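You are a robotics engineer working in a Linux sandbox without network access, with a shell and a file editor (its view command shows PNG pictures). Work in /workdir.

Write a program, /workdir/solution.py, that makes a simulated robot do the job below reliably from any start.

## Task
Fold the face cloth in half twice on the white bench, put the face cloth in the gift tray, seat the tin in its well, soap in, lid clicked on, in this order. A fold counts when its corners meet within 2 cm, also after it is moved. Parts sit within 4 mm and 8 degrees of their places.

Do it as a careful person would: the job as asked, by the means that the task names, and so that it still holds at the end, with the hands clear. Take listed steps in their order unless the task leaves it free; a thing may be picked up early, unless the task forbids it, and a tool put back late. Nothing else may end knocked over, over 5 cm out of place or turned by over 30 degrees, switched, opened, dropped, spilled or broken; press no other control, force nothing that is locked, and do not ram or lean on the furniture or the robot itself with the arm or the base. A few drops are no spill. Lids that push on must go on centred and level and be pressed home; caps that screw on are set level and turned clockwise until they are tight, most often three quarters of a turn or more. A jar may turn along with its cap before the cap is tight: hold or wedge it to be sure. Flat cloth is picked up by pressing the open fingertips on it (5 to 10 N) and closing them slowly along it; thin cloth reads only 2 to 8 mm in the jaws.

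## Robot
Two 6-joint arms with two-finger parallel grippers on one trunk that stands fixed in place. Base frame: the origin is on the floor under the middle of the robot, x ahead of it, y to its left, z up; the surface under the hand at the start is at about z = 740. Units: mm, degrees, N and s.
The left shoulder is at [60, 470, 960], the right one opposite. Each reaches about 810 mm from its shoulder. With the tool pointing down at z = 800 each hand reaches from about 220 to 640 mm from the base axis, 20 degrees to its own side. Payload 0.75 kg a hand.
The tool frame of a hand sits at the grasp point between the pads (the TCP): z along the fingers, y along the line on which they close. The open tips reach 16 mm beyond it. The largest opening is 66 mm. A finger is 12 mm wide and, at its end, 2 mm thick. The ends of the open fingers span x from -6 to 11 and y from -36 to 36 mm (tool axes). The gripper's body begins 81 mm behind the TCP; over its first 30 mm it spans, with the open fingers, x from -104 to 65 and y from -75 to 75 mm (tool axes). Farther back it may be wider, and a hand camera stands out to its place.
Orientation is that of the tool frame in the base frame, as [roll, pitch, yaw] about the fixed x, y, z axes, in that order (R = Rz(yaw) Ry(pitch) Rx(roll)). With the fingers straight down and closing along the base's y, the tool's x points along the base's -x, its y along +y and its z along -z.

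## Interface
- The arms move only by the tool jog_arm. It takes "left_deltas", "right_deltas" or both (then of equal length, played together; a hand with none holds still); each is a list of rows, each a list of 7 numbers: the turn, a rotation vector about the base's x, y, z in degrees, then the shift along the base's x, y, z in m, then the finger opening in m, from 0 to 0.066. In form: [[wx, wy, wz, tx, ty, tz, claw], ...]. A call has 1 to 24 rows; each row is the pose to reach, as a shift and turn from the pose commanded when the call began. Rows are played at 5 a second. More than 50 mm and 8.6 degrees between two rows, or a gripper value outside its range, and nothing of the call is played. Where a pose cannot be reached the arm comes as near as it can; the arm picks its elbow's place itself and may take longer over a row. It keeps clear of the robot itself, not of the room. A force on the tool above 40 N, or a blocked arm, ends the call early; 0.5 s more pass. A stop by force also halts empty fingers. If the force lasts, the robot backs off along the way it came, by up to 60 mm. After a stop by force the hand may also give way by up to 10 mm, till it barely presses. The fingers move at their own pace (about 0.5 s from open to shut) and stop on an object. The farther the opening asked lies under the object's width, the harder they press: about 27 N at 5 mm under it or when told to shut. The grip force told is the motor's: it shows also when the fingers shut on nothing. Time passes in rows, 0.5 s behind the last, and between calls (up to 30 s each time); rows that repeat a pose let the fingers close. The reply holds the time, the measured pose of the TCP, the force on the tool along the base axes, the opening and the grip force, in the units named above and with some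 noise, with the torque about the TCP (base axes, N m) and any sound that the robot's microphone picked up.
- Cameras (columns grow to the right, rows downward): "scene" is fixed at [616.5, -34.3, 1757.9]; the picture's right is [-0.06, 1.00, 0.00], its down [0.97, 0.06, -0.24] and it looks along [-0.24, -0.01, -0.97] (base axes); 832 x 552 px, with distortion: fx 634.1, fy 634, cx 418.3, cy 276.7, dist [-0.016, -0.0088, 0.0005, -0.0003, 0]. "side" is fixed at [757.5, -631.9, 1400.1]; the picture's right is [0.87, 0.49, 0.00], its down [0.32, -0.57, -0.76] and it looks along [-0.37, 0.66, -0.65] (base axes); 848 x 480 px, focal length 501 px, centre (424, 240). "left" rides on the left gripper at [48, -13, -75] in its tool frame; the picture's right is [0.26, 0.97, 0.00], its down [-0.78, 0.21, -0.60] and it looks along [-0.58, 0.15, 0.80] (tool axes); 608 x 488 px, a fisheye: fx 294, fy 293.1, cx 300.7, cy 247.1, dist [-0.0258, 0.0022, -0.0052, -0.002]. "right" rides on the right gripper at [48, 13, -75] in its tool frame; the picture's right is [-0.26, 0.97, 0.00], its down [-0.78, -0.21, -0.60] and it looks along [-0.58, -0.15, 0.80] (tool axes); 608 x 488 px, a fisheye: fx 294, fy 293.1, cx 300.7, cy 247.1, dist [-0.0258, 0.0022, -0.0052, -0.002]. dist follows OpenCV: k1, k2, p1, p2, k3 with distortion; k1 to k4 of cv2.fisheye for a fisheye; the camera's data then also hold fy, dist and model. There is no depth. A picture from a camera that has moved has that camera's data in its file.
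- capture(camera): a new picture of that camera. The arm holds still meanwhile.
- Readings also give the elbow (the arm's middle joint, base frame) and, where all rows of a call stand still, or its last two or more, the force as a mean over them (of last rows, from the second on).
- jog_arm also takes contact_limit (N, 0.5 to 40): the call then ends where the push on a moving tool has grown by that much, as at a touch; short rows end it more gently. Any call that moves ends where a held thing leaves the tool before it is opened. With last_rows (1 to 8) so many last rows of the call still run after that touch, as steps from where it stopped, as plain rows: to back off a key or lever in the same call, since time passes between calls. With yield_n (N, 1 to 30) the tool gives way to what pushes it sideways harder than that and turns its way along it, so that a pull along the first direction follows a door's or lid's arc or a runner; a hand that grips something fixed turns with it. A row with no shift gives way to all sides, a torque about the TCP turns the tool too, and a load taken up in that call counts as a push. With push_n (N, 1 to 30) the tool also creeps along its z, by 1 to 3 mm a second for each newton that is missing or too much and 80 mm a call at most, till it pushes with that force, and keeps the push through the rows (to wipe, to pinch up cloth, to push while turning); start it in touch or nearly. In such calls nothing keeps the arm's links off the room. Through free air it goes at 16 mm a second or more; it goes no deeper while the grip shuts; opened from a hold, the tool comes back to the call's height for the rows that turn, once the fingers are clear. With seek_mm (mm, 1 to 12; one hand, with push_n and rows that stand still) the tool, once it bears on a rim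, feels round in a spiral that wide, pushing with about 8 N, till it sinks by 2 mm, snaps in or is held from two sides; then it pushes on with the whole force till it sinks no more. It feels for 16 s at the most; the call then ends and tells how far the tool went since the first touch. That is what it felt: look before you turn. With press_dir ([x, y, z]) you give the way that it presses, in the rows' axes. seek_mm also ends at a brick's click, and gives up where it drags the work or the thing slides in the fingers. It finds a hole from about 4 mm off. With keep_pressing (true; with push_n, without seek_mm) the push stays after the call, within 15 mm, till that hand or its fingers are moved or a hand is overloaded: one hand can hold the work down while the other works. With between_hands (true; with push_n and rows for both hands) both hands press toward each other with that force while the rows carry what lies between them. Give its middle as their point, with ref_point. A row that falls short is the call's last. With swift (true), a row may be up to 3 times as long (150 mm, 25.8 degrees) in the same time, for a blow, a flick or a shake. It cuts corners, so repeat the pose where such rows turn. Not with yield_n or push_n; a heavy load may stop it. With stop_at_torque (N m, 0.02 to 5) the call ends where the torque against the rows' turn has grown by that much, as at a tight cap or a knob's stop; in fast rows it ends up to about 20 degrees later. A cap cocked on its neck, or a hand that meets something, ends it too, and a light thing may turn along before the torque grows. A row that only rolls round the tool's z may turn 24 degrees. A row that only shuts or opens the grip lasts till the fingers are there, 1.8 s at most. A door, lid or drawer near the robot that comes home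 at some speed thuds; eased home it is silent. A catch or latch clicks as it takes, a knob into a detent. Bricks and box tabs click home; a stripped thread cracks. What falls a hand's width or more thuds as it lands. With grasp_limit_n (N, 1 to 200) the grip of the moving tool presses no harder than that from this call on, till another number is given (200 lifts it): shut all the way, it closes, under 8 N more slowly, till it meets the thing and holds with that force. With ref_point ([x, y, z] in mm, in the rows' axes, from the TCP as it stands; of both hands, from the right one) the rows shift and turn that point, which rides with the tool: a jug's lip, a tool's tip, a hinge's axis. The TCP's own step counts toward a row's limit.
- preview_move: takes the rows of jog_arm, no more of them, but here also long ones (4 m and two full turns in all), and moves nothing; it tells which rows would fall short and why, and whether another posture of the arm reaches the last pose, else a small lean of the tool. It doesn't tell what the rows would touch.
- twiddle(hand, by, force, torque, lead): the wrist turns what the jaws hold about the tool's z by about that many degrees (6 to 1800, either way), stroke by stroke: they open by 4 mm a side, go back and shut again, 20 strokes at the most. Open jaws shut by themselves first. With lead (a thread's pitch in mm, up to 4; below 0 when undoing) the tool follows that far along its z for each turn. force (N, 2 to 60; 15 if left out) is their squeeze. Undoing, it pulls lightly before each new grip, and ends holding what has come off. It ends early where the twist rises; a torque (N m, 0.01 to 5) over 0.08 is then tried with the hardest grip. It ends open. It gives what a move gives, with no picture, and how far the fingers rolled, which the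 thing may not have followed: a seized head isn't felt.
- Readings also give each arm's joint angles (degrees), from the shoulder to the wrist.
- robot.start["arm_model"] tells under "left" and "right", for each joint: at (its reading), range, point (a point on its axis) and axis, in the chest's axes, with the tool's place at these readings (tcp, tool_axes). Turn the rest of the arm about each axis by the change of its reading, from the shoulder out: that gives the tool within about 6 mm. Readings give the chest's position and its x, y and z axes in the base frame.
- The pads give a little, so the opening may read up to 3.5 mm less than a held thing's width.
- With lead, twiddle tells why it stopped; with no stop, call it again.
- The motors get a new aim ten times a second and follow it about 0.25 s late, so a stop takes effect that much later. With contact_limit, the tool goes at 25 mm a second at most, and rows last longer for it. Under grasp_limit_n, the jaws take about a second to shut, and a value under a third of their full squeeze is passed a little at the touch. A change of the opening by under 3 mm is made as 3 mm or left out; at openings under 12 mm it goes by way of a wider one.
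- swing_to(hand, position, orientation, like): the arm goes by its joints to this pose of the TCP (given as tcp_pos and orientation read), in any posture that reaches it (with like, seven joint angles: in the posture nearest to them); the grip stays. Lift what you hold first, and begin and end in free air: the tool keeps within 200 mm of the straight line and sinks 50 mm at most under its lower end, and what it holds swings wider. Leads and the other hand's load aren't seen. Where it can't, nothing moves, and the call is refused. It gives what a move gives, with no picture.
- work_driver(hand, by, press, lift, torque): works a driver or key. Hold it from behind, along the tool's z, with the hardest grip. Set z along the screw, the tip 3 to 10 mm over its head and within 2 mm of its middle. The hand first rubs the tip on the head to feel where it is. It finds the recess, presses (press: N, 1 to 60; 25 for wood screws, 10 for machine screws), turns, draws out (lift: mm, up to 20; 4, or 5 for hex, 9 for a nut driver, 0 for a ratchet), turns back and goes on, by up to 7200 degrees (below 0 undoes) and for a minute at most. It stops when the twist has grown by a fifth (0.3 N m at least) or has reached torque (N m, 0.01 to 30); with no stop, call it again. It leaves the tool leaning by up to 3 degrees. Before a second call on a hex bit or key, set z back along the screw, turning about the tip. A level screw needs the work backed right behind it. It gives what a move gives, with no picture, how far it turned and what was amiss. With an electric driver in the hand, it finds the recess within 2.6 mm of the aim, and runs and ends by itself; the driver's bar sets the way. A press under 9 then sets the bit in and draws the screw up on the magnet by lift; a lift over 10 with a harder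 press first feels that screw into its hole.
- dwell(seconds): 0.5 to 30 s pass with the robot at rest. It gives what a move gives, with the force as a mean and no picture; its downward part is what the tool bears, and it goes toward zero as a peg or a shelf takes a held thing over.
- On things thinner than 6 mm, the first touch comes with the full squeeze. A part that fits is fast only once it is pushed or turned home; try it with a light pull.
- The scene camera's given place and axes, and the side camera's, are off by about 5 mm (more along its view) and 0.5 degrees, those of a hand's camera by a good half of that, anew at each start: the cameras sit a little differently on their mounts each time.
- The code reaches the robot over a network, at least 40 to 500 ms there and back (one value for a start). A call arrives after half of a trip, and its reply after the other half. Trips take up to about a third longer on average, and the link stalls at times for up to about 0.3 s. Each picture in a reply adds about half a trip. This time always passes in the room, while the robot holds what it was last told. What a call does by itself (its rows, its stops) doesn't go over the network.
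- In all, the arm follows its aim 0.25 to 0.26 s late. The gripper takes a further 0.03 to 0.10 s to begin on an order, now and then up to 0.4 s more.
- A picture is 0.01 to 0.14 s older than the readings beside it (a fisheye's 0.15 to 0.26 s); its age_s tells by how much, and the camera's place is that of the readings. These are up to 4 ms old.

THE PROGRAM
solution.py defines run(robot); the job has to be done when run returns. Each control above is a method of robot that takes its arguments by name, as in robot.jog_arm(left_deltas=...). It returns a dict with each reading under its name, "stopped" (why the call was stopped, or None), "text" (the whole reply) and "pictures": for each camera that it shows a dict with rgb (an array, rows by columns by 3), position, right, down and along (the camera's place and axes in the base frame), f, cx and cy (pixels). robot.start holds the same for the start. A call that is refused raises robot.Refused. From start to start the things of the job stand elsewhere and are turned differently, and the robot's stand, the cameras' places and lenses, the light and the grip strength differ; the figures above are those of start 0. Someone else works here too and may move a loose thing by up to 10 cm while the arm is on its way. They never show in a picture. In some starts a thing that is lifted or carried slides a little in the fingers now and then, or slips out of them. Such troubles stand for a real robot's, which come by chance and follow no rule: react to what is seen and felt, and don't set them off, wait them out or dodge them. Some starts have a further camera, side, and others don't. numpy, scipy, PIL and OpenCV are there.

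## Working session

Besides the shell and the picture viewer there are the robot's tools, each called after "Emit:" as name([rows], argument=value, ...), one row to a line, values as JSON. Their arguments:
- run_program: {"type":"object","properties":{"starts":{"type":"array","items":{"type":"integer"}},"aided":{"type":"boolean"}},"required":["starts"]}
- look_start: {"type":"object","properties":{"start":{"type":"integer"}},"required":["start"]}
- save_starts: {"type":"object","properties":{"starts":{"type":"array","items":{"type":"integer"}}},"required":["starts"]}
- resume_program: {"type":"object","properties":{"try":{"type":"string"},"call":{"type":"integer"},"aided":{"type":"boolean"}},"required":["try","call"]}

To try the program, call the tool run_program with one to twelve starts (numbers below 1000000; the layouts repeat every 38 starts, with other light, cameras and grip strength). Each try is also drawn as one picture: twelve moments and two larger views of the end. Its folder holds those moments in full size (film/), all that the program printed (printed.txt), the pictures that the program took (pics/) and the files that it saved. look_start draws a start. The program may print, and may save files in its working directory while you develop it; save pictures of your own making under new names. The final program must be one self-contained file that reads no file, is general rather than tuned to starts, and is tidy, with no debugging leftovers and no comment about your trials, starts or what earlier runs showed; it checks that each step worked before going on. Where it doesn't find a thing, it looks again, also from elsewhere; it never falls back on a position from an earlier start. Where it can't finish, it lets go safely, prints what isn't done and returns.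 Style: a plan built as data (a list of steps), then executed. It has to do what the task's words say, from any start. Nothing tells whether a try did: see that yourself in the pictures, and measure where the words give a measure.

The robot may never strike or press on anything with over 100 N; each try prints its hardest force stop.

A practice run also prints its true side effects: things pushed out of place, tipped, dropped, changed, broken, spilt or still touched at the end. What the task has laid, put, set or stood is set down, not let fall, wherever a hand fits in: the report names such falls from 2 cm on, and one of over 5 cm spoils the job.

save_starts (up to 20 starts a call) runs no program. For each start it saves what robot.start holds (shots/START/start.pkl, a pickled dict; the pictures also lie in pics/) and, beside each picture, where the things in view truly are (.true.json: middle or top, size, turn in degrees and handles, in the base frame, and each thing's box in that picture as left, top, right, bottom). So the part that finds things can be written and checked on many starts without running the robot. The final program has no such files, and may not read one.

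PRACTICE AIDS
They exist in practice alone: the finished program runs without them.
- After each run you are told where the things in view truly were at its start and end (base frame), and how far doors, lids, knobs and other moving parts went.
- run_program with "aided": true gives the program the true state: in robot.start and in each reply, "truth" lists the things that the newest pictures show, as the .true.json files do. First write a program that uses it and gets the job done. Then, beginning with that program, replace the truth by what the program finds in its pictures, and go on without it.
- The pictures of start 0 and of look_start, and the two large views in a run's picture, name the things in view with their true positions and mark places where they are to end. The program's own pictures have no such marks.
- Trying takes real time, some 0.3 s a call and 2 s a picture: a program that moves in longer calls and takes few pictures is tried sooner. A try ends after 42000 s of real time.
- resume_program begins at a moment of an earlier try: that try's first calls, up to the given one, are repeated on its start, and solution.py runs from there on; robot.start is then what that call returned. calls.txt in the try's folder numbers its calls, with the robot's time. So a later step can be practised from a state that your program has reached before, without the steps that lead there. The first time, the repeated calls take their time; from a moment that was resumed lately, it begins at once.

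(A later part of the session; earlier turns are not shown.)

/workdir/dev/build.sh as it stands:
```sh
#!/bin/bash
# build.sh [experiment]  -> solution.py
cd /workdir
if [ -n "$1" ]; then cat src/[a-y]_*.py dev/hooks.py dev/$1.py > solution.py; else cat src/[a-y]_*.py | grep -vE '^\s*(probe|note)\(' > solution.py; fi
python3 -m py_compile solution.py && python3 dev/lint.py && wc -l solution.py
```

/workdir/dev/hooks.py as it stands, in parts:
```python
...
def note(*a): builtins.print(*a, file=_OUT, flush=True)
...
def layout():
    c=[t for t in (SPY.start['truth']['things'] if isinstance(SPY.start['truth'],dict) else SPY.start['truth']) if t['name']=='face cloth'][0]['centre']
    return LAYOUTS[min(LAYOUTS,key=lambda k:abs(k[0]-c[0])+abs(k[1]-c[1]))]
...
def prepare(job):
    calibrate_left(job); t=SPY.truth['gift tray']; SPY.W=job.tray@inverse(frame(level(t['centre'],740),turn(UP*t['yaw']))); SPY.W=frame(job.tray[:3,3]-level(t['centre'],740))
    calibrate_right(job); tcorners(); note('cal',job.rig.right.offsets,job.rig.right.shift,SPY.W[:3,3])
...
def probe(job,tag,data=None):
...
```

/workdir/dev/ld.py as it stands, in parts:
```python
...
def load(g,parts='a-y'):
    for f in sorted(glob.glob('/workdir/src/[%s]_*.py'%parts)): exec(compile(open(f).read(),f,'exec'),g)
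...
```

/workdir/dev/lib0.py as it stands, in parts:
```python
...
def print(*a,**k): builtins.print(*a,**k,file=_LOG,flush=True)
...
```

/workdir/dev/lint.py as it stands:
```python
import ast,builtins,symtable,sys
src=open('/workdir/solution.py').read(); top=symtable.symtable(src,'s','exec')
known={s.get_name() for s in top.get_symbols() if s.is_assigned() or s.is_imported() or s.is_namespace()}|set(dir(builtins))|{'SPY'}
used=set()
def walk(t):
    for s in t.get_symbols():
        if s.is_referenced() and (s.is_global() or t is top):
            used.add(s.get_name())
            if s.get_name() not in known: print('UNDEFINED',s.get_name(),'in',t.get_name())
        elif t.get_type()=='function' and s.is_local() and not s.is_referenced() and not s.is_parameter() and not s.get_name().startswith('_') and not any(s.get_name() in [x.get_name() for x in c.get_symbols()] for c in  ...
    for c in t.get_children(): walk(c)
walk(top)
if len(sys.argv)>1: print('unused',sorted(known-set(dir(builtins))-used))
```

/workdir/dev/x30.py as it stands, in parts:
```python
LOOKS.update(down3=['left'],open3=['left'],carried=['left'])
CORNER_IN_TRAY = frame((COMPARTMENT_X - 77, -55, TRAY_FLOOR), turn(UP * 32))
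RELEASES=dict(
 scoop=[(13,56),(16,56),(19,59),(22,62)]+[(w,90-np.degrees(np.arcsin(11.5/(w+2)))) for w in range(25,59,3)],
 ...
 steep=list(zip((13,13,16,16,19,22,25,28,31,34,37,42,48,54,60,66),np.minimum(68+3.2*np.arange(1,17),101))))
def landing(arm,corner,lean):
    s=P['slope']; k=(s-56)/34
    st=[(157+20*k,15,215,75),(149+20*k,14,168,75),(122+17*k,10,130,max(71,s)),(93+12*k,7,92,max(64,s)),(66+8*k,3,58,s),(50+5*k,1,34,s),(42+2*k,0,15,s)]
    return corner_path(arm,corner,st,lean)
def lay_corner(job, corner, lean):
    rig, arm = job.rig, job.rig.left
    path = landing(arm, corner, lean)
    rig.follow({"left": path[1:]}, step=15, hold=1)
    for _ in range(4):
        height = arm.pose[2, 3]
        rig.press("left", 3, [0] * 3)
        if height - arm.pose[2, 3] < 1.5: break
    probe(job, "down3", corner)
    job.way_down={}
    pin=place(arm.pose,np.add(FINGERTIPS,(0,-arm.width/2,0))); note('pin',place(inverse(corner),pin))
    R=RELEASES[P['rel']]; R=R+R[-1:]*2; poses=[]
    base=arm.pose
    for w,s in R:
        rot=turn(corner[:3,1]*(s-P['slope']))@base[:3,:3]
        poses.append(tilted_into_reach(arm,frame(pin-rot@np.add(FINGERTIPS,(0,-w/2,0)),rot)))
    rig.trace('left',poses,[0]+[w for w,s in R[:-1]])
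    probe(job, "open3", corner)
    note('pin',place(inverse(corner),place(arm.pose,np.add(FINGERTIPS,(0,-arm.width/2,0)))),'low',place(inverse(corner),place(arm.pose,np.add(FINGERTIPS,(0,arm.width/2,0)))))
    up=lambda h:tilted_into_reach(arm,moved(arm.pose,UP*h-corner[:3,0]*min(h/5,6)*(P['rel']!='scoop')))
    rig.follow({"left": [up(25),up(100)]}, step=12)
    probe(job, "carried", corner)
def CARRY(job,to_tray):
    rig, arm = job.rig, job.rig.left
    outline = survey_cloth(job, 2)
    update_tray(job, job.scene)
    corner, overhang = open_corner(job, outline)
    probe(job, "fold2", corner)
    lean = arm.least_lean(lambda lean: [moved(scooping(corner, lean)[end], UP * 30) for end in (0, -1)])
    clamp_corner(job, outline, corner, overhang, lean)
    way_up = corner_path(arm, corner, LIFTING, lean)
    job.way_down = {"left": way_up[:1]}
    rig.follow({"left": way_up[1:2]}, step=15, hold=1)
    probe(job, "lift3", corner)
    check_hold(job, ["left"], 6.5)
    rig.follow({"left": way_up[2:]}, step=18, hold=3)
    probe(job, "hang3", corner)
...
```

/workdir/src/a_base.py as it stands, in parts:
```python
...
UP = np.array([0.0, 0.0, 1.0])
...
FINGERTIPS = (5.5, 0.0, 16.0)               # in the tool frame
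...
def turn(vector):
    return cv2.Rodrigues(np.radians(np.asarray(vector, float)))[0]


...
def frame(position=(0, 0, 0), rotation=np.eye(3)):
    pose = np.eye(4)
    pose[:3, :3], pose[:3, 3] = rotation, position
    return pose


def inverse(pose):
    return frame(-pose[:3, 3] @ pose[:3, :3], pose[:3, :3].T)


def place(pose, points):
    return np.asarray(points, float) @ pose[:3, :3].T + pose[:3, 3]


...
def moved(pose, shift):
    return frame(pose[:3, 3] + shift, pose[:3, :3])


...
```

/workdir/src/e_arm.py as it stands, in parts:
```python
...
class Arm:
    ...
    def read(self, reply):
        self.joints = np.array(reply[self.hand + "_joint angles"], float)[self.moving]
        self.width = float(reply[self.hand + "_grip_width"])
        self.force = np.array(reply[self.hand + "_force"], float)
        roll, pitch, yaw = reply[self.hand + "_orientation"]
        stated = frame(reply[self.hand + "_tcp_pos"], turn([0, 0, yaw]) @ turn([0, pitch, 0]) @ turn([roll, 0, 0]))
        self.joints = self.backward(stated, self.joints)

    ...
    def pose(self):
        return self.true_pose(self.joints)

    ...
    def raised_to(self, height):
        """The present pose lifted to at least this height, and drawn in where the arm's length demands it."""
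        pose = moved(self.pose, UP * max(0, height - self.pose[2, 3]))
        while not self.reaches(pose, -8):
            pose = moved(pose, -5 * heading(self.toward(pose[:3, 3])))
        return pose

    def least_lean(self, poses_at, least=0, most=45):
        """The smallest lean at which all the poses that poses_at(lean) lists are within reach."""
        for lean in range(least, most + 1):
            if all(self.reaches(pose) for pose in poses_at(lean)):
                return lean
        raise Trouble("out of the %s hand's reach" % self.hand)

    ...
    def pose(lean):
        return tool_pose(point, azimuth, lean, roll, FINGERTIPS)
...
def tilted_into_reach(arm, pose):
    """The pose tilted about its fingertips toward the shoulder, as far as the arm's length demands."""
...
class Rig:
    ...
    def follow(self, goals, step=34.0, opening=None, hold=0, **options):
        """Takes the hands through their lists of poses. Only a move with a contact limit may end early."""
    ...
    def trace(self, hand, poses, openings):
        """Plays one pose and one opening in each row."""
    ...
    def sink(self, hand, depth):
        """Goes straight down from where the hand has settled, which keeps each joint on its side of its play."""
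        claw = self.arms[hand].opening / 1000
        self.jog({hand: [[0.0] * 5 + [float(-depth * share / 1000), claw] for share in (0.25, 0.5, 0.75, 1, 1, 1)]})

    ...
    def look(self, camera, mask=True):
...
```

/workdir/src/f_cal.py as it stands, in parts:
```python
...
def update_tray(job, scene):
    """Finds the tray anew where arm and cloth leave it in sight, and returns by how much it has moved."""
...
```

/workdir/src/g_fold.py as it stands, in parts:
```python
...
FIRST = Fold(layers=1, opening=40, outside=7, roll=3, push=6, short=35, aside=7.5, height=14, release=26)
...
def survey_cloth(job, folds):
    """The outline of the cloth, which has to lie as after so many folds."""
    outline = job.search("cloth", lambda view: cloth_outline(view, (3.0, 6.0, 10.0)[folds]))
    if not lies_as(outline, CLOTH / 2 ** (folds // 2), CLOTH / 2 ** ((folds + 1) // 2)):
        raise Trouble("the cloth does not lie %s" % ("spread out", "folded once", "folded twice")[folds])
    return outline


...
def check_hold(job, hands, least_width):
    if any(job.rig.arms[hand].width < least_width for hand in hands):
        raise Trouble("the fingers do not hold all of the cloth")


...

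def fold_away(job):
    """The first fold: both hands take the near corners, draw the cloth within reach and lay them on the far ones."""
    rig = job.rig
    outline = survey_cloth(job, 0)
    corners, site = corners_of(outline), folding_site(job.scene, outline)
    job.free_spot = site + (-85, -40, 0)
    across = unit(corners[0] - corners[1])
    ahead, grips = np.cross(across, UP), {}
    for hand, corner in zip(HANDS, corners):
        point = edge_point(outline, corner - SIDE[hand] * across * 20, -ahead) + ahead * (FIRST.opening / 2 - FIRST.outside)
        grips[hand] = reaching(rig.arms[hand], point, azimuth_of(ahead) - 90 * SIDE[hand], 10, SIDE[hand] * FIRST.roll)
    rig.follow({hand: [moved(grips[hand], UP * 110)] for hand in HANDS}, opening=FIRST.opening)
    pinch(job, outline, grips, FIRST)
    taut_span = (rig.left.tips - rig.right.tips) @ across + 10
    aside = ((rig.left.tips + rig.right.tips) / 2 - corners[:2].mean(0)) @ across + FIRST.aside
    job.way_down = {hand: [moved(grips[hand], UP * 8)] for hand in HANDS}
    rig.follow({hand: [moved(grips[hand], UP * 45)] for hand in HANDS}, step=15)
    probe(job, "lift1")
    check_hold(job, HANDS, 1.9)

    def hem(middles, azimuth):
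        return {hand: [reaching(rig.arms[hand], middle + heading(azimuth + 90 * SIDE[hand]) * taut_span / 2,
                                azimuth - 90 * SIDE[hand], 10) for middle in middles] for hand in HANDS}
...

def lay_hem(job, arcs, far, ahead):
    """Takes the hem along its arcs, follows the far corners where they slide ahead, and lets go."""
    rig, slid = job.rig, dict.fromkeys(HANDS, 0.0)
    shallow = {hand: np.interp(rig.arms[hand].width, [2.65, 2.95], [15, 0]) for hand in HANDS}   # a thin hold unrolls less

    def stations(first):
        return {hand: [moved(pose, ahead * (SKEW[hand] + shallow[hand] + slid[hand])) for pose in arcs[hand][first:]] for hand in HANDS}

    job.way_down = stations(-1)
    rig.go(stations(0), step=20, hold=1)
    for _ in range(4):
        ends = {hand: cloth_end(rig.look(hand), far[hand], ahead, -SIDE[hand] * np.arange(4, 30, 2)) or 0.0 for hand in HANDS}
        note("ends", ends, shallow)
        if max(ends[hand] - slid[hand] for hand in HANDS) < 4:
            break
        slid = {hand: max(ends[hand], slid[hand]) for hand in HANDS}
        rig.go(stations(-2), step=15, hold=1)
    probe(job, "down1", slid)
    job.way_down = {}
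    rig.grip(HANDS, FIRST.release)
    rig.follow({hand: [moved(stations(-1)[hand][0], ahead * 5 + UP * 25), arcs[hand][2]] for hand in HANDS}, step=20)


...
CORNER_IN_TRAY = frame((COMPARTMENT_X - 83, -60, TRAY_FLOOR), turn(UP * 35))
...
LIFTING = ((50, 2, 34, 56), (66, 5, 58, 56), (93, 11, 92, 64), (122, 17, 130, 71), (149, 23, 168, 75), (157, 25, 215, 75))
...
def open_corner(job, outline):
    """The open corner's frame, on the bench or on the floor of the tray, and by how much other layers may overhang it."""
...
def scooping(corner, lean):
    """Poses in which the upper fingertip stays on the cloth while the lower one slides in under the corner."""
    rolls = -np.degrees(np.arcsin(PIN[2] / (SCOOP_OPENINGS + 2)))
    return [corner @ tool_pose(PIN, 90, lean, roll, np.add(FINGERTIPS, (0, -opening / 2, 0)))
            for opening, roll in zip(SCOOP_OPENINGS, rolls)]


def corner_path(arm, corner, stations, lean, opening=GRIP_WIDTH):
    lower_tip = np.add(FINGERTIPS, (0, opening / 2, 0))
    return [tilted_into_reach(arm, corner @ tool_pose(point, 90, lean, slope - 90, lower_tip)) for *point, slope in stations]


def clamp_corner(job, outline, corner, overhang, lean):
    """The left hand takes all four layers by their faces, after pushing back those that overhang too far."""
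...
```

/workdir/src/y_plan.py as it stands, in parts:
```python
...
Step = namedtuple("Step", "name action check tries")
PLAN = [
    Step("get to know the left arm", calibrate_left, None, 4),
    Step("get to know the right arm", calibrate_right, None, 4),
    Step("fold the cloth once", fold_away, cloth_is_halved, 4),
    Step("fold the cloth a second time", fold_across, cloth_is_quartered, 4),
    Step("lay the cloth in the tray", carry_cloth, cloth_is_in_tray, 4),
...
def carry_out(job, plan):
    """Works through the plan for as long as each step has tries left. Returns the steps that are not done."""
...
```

```bash
cd /workdir
cat > dev/t108.py <<'EOF'
# per cycle deltas (K frame, relative to c3 / D frame relative to c2) grouped by variant
from ld import *
load(globals())
I=lambda a:' '.join('%3d'%round(x) for x in np.ravel(a)); G={}
keys=sys.argv[1].split(',')
for r in sys.argv[2:]:
  for run in sorted(glob.glob('runs/%s_*'%r)):
    pr=pickle.load(open(run+'/log.pkl','rb'))['extra']['probe']; g={}; cyc=0
    for p in pr:
        g[p[0]]=p
        if p[0]!='carried': continue
        K=lambda t:place(inverse(g[t][5]@frame(rotation=turn(UP*45))),g[t][2])
        A,B=K('fold2'),K('carried'); d=((B-B[3])-(A-A[3]))[:3,:2].ravel()
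        D1=inverse(g['carried'][5]); dn=place(D1,g['down3'][2]); o=place(D1,g['open3'][2]); e=place(D1,g['carried'][2])
        G.setdefault(tuple(p[7].get(k) for k in keys),[]).append((cyc,run[-4:],d,(A-A[3])[:3,:2].ravel(),dn[3],o[3],e[3,:2],e[2,:2],g['lift3'][4]['left'])); cyc+=1
for k,v in G.items():
    print(k)
    for x in sorted(v,key=lambda x:x[0]): print(' ',x[0],x[1],'d',I(x[2]),'| before',I(x[3]),'| down c3',I(x[4]),'open',I(x[5]),'end',I(x[6]),'c2',I(x[7]),'w %.1f'%x[8])
    d=np.array([x[2] for x in v]); print('  median',I(np.median(d,0)),' mad-sd',I(1.48*np.median(np.abs(d-np.median(d,0)),0)))
EOF
python3 dev/t108.py rel 054
```

```text
('scoop',)
  0 2318 d  -3   1   0  -3  -3   5 | before  -2  -2 -14  -4  -1  -8 | down c3  42  -8  10 open  14 -18   3 end  11 -26 c2  10 -31 w 9.1
  0 2321 d  -6   4  -1   0  -9  10 | before  -3   0 -18  -7  -5  -9 | down c3  44  -6  11 open  20 -16   3 end  18 -22 c2   7 -31 w 9.1
  0 2336 d  -4   2  -5   1 -12   5 | before  -7  -3 -10  -5  -1  -7 | down c3  43  -7  10 open  19 -20   3 end  17 -25 c2   9 -35 w 9.0
  0 2339 d -17   5 -21   5 -25  14 | before  -9  -4 -13  -6  -9 -10 | down c3  39  -7  14 open  30 -15   2 end  30 -16 c2   4 -38 w 9.3
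  1 2320 d  -7   6  -8   3 -13  11 | before  -9   1 -13   0  -2   3 | down c3  36 -11  10 open  17 -25   3 end  15 -31 c2  -5 -32 w 9.4
  1 2326 d -13   3 -12   0 -19   4 | before   3  14 -14  16  -2  22 | down c3  40 -23  10 open  36 -30   2 end  32 -33 c2  -1 -29 w 8.6
  1 2335 d -12   3 -13   2 -18   3 | before  -3  10 -15  -1  -5   5 | down c3  35 -10  10 open  10 -21   3 end   7 -25 c2 -14 -35 w 10.3
  1 2338 d -13   4 -16   4 -22   9 | before -12   5 -15   3  -8   4 | down c3  31 -14  10 open  21 -20   2 end  19 -24 c2 -12 -37 w 10.1
  2 2319 d  -4  -3  -8   0  -7   5 | before  -6  16 -19   6 -14  11 | down c3  24 -12  14 open  14 -17   2 end  11 -18 c2 -14 -22 w 8.6
  2 2325 d  -3  -6  -9  -1  -8   0 | before -17   3 -19  12 -23  13 | down c3  33  -5  13 open  25 -10   2 end  22 -12 c2  -9 -24 w 8.1
  2 2328 d  -2  -2  -6  -2  -6   1 | before -16   1 -19  15 -21  15 | down c3  31 -10  14 open  22 -15   2 end  18 -17 c2 -13 -25 w 8.4
  2 2355 d -16   0 -17   0 -19   5 | before -13   9 -28   1 -21   5 | down c3  36   3   7 open  32  -1   1 end  29  -2 c2  -6 -23 w 9.1
  median  -7   3  -9   0 -12   5  mad-sd   6   3   6   2   9   4
('swing',)
  0 2319 d  -6   4  -2  -1 -10   8 | before  -2   4 -16  -2  -4  -2 | down c3  40  -9   7 open  19 -21   3 end  10 -30 c2  -4 -35 w 9.5
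  0 2325 d -18   8 -20  10 -25   9 | before -10  -7 -13  -2  -8   0 | down c3  47  -4   9 open  36  -8   2 end  32 -11 c2   3 -28 w 8.8
  0 2328 d  -6   2 -12   9 -19   8 | before -10  -7 -10  -1  -6   2 | down c3  43 -10  12 open  31 -22   3 end  27 -29 c2   2 -40 w 8.8
  0 2355 d  -2   1   0  -4  -9   4 | before  -6   0 -17  -7  -5  -9 | down c3  42  -7   7 open  19 -21   3 end  13 -28 c2   6 -41 w 9.5
  1 2318 d -17   8 -16   4 -19   9 | before  -5   2 -16  -2  -5  -1 | down c3  32 -14   9 open  19 -21   2 end  12 -25 c2 -11 -36 w 10.5
  1 2321 d -13   5 -14   4 -16   5 | before  -8   5 -20  -3 -13   4 | down c3  42  -7   5 open  31 -19   2 end  22 -24 c2  -5 -38 w 8.8
  1 2336 d -14  -1 -12  -8 -13  -4 | before -11   3 -16   2 -12   2 | down c3  42 -11   9 open  17 -16   3 end   9 -24 c2  -7 -43 w 9.9
  1 2339 d -15  -6 -14 -11 -17 -11 | before -25   8 -33   9 -32  12 | down c3  33  -1   7 open  30  -4   2 end  21  -9 c2 -14 -42 w 8.4
  2 2320 d -11   9 -18  11 -24  14 | before -15  10 -20   7 -12  17 | down c3  40 -11   9 open  38 -16   4 end  37 -17 c2 -11 -20 w 7.9
  2 2326 d -86 -45 -89 -41 -82 -42 | before  -6  19 -23  22 -14  30 | down c3  53  79   9 open  46  78   9 end  45  78 c2 -14   1 w 8.0
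  2 2335 d -74 -57 -75 -53 -74 -48 | before -11  16 -27   7 -20  13 | down c3  32  69  10 open  28  69  11 end  23  68 c2 -19 -24 w 7.4
  2 2338 d -36 -49 -48 -33 -52 -32 | before -23  14 -29  13 -27  19 | down c3  30  63   3 open  26  63   3 end  22  62 c2 -25  -3 w 9.9
  median -14   1 -15  -2 -19   5  mad-sd   9  10   6  14   9  10
('steep',)
  0 2320 d  -3   2  -5   3  -7   8 | before  -6  -4  -7  -7   4  -6 | down c3  45  -7  13 open  20 -22   3 end  17 -29 c2  13 -29 w 9.0
  0 2326 d  -6   5  -4   2 -10   8 | before   5   9 -14  10   3  13 | down c3  46 -14  12 open  25 -26   4 end  21 -34 c2   2 -24 w 9.4
  0 2335 d  -3   2   2  -4  -5   5 | before  -3   6 -16  -2  -1  -2 | down c3  41  -9   9 open  20 -23   3 end  13 -32 c2   7 -34 w 8.9
  0 2338 d  -4  -1  -5   0  -9   7 | before  -9   2 -10  -2   0  -5 | down c3  45 -14  13 open  17 -29   3 end  14 -34 c2   7 -40 w 9.2
  1 2319 d  -4   4  -2   1  -4  -2 | before  -5  10 -18   2 -11  10 | down c3  37  -9  10 open   8 -23   3 end   6 -26 c2 -11 -31 w 10.6
  1 2325 d  10 -10   9  -9   5 -10 | before -27   8 -30  16 -30  17 | down c3  42  -3   8 open  20 -20   3 end  16 -24 c2  -6 -37 w 8.6
  1 2328 d   1  -3  -3  -4  -4  -8 | before -17   0 -18  14 -21  17 | down c3  37 -17  16 open  22 -29   3 end  18 -32 c2  -6 -43 w 8.4
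  1 2355 d  -8   2  -8   0  -7  -1 | before  -7   4 -20  -5 -15   0 | down c3  38  -6  15 open   4 -22   3 end   3 -24 c2 -12 -39 w 9.5
  2 2318 d   3   7   2   5   0  -4 | before -22  -9 -24 -21 -23 -11 | down c3  23  17   3 open  20  13   3 end  11   4 c2   6 -22 w 8.0
  2 2321 d  -6  -7  -5  -6  -5  -5 | before -18  15 -33   9 -27  16 | down c3  28  -4   3 open  28  -9   2 end  25 -11 c2  -5 -26 w 8.8
  2 2336 d   7   6  15   1  -8 -29 | before -23  -9 -23 -17 -22 -12 | down c3  25 -10  19 open  24 -12  10 end  20 -18 c2  28 -68 w 7.5
  median  -3   2  -3   0  -5  -2  mad-sd   5   4   3   4   3  10
```

```bash
cd /workdir; for s in 2318 2319 2320 2325; do grep -B7 -A6 -m1 "^pin" runs/054_start$s/out.txt | cut -c1-190; echo; done
```

```text
71 jog_arm t 118.3  l n3 [ 335.1 -127.3  976.7] F[  9.4 -16.9   1.6] w9.1 
72 jog_arm t 123.2  l n21 [393.3 -23.8 779.4] F[ 1.  -2.2  2.6] w9.1 
73 jog_arm t 124.5 {'grasp_limit_n': 200, 'push_n': 2.43741117946886, 'press_dir': [-0.31632012286732586, 0.4897279245802394, -0.8124703931562868]} l n3 [389.1 -19.4 769.1] F[ 4.9 -5.   1.3]
74 jog_arm t 125.7 {'grasp_limit_n': 200, 'push_n': 2.425282940416614, 'press_dir': [-0.3183163249200359, 0.4950954020891957, -0.808427646805538]} l n3 [387.5 -16.  761.5] F[ 8.1 -8.9  0.7] 
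75 jog_arm t 127.0 {'grasp_limit_n': 200, 'push_n': 2.418183103164947, 'press_dir': [-0.3203229322674986, 0.49765332100207077, -0.8060610343883157]} l n3 [387.4 -15.8 761.2] F[ 9.2 -9.   0.6
76 capture left
## down3 [[382.0, -12.0, 759.0], [379.0, -3.0, 764.0], [386.0, -4.0, 780.0], [383.0, -18.0, 750.0]]
pin [ 50.3 -15.1  14.3]
77 jog_arm t 131.5  l n18 [397.4  -0.3 764.6] F[ 0.9 -0.7 -2.4] w57.7 
78 capture left
## open3 [[391.0, 16.0, 749.0], [384.0, 24.0, 749.0], [387.0, 12.0, 770.0], [392.0, 10.0, 743.0]]
pin [ 49.6 -18.2  16.8] low [ -6.8 -17.5   4.5]
79 jog_arm t 134.5  l n10 [397.3   0.5 855.5] F[ 1.2  0.3 -4.6] w57.4 
80 capture left

70 jog_arm t 120.1  l n20 [394.  -74.5 775. ] F[ 2.  -2.1  2.5] w9.2 
71 jog_arm t 121.2 {'grasp_limit_n': 200, 'push_n': 2.552760099087306, 'press_dir': [-0.2681569497306978, 0.4516934222466384, -0.850920033029102]} l n3 [391.8 -71.5 767.5] F[ 1.1 -3.   2.1] 
72 jog_arm t 122.4 {'grasp_limit_n': 200, 'push_n': 2.546077539848255, 'press_dir': [-0.26997146248716664, 0.4547927300873957, -0.8486925132827516]} l n3 [389.7 -68.1 760. ] F[ 4.5 -4.5  2.2
73 jog_arm t 123.6 {'grasp_limit_n': 200, 'push_n': 2.5388078798013822, 'press_dir': [-0.27218265609352255, 0.4579791316152211, -0.8462692932671274]} l n3 [389.2 -66.8 756.7] F[ 6.7 -9.   3.
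74 jog_arm t 124.8 {'grasp_limit_n': 200, 'push_n': 2.5365343662569813, 'press_dir': [-0.27323799698693285, 0.4587497964662479, -0.8455114554189938]} l n3 [388.9 -66.3 756.5] F[ 7.9 -9.9  4.
75 capture left
## down3 [[401.0, -76.0, 757.0], [391.0, -64.0, 758.0], [402.0, -65.0, 781.0], [397.0, -80.0, 747.0]]
pin [ 49.  -16.3  13.8]
76 jog_arm t 129.6  l n20 [406.1 -50.7 776.1] F[-1.8  1.6  4.1] w66.0 
77 capture left
## open3 [[409.0, -51.0, 754.0], [403.0, -38.0, 754.0], [406.0, -51.0, 771.0], [402.0, -57.0, 743.0]]
pin [ 50.8 -21.3  14.2] low [-14.2 -20.9  26.1]
78 jog_arm t 132.3  l n10 [412.7 -41.4 860.1] F[-0.4 -0.3 -3.9] w66.0 
79 capture left

70 jog_arm t 138.6  l n3 [326.8 -98.6 972.1] F[  7.6 -14.2   1.3] w8.8 
71 jog_arm t 143.5  l n20 [391.6   2.7 778.3] F[ 0.3 -0.9  2.2] w8.8 
72 jog_arm t 144.9 {'grasp_limit_n': 200, 'push_n': 2.393902824707009, 'press_dir': [-0.33877702094518547, 0.49847550219258546, -0.7979676082356697]} l n3 [390.3   6.1 769.5] F[ 3.8 -5.9  1.
73 jog_arm t 146.4 {'grasp_limit_n': 200, 'push_n': 2.3866541159402317, 'press_dir': [-0.3413277907160396, 0.5005930021739458, -0.7955513719800773]} l n3 [389.    8.9 764.5] F[ 8.2 -8.9  3.4
74 jog_arm t 147.8 {'grasp_limit_n': 200, 'push_n': 2.3806663535473174, 'press_dir': [-0.3432618658165343, 0.5024351076256389, -0.7935554511824391]} l n3 [388.7   9.4 764.1] F[ 8.7 -8.6  3.6
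75 capture left
## down3 [[383.0, 12.0, 762.0], [387.0, 22.0, 783.0], [386.0, 12.0, 784.0], [387.0, 4.0, 753.0]]
pin [ 54.4 -15.9  15.4]
76 jog_arm t 152.9  l n18 [397.1  21.5 775.6] F[ 3.8 -8.   2. ] w66.0 
77 capture left
## open3 [[392.0, 41.0, 754.0], [388.0, 42.0, 759.0], [388.0, 30.0, 770.0], [393.0, 32.0, 743.0]]
pin [ 58.8 -21.5  14.6] low [ -6.2 -20.7  26.3]
78 jog_arm t 156.5  l n10 [404.5  28.8 867.1] F[-0.1  0.2 -2.9] w66.0 
79 capture left

76 jog_arm t 131.0  l n3 [ 327.7 -138.3  971.5] F[  9.  -16.    0.1] w8.6 
77 jog_arm t 135.9  l n21 [394.2 -41.3 775.1] F[-3.5  3.   3.4] w8.6 
78 jog_arm t 137.2 {'grasp_limit_n': 200, 'push_n': 2.475998584781, 'press_dir': [-0.29979928496800207, 0.4784830783907453, -0.8253328615936667]} l n3 [392.  -38.2 766.5] F[ 4.5 -5.8  0.8] w
79 jog_arm t 138.5 {'grasp_limit_n': 200, 'push_n': 2.4688751063127325, 'press_dir': [-0.30148530232778553, 0.48150403503007655, -0.8229583687709109]} l n3 [390.  -35.3 759.1] F[ 8.6 -9.6  2
80 jog_arm t 139.8 {'grasp_limit_n': 200, 'push_n': 2.4624195879071666, 'press_dir': [-0.3030114299539399, 0.48421143601926125, -0.8208065293023888]} l n3 [389.4 -34.5 758.6] F[ 8.4 -9.8  1.
81 capture left
## down3 [[383.0, -35.0, 757.0], [386.0, -33.0, 762.0], [397.0, -24.0, 789.0], [389.0, -47.0, 749.0]]
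pin [ 52.9 -15.3  14.2]
82 jog_arm t 144.8  l n20 [400.6 -23.4 775.5] F[  6.1 -13.5  -1.1] w66.0 
83 capture left
## open3 [[397.0, -8.0, 750.0], [405.0, -4.0, 755.0], [400.0, -7.0, 773.0], [394.0, -36.0, 742.0]]
pin [ 53.2 -20.9  13.2] low [-11.6 -20.1  25.2]
84 jog_arm t 147.9  l n10 [406.8 -17.9 866.3] F[ 0.5  0.1 -3.7] w66.0 
85 capture left
```

```bash
cd /workdir
python3 - <<'EOF'
s=open('src/g_fold.py').read()
f=s[s.index("def fold_away"):s.index("def lay_hem")]
f=f.replace("@ across + 10","@ across + 10 - P['slack']").replace("@ across + FIRST.aside","@ across + FIRST.aside - P['slack'] / 2")
open('dev/x31.py','w').write('''LOOKS.update(down3=['left'],open3=['left'],carried=['left'])
SECOND=SECOND._replace(short=42,aside=-2.0)
'''+f+'''
def landing(arm,corner,lean):
    s=P['slope']; k=(s-56)/34
    st=[(157+20*k,7,215,max(75,s)),(149+20*k,6,168,max(75,s)),(122+17*k,5,130,max(71,s)),(93+12*k,3,92,s),(66+8*k,2,58,s),(50+5*k,1,34,s),(44.5,0,14-10*np.cos(np.radians(s)),s)]
    return corner_path(arm,corner,st,lean)
def lay_corner(job, corner, lean):
    rig, arm = job.rig, job.rig.left
    path = landing(arm, corner, lean)
    rig.follow({"left": path[1:]}, step=15, hold=1)
    for _ in range(4):
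        if arm.pose[2, 3] - path[-1][2, 3] > 1.5:
            rig.sink("left", min(arm.pose[2, 3] - path[-1][2, 3], 10))
    probe(job, "down3", corner)
    job.way_down={}
    pin=place(arm.pose,np.add(FINGERTIPS,(0,-arm.width/2,0))); note('pin',place(inverse(corner),pin))
    W=(13,13,16,16,19,22,25,28,31,34,37,42,48,54,60,66,66,66); poses=[]
    for i,w in enumerate(W):
        rot=turn(corner[:3,1]*min(3.2*(i+1),101-P['slope']))@arm.pose[:3,:3]
        poses.append(tilted_into_reach(arm,frame(pin-rot@np.add(FINGERTIPS,(0,-w/2,0)),rot)))
    rig.trace('left',poses,(0,)+W[:-1])
    probe(job, "open3", corner)
    note('pin',place(inverse(corner),place(arm.pose,np.add(FINGERTIPS,(0,-arm.width/2,0)))),'low',place(inverse(corner),place(arm.pose,np.add(FINGERTIPS,(0,arm.width/2,0)))))
    up=lambda h:tilted_into_reach(arm,moved(arm.pose,UP*h-corner[:3,0]*min(h/5,6)))
    rig.follow({"left": [up(25),up(100)]}, step=12)
    probe(job, "carried", corner)
def CARRY(job,to_tray=True):
    rig, arm = job.rig, job.rig.left
    outline = survey_cloth(job, 2)
    update_tray(job, job.scene)
    corner, overhang = open_corner(job, outline)
    probe(job, "fold2", corner)
    lean = arm.least_lean(lambda lean: [moved(scooping(corner, lean)[end], UP * 30) for end in (0, -1)])
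    clamp_corner(job, outline, corner, overhang, lean)
    way_up = corner_path(arm, corner, LIFTING, lean)
    job.way_down = {"left": way_up[:1]}
    rig.follow({"left": way_up[1:2]}, step=15, hold=1)
    probe(job, "lift3", corner)
    check_hold(job, ["left"], 6.5)
    rig.follow({"left": way_up[2:]}, step=18, hold=3)
    probe(job, "hang3", corner)
    for _ in range(4):
        corner = job.tray @ CORNER_IN_TRAY
        above = landing(arm, corner, lean)[0]
        rig.follow({"left": [arm.raised_to(above[2, 3]), above]}, step=22, hold=2)
        if update_tray(job, rig.look("scene")) < 8:
            return lay_corner(job, corner, lean)
VARIANTS=[dict(slope=s,slack=k) for k in (0,12) for s in (68,80)]
P.update(VARIANTS[0])
PLAN[2]=PLAN[2]._replace(action=fold_away); PLAN[4]=Step("lay the cloth in the tray", CARRY, cloth_is_in_tray, 1)
def experiment(job):
    P.update(VARIANTS[[0,1,2,3,7,8,10,17,18,20,21,37].index(layout())%4])
    prepare(job)
    left=carry_out(job,PLAN[2:5])
    if left: print('FAILED',left[0].name)
''')
EOF
dev/build.sh x31; python3 dev/m14.py 2>&1 | cut -c1-1500 | head -8
```

```text
1892 solution.py
0  1 [(None, False, [('left', 0, 1, -37, 14)], 2), (None, True, [('left', 0, 1, -37, 14)], 2), (None, False, [('left', 0, 1, -37, 14)], 2), (None, True, [('left', 0, 1, -37, 14)], 2)] 2  3  4  5  6  7  8  9  10  11  12  13  14  15  16  17  18  19  20  21  22  23  24  25  26  27  28  29  30  31  32  33  34  35  36  37  
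```

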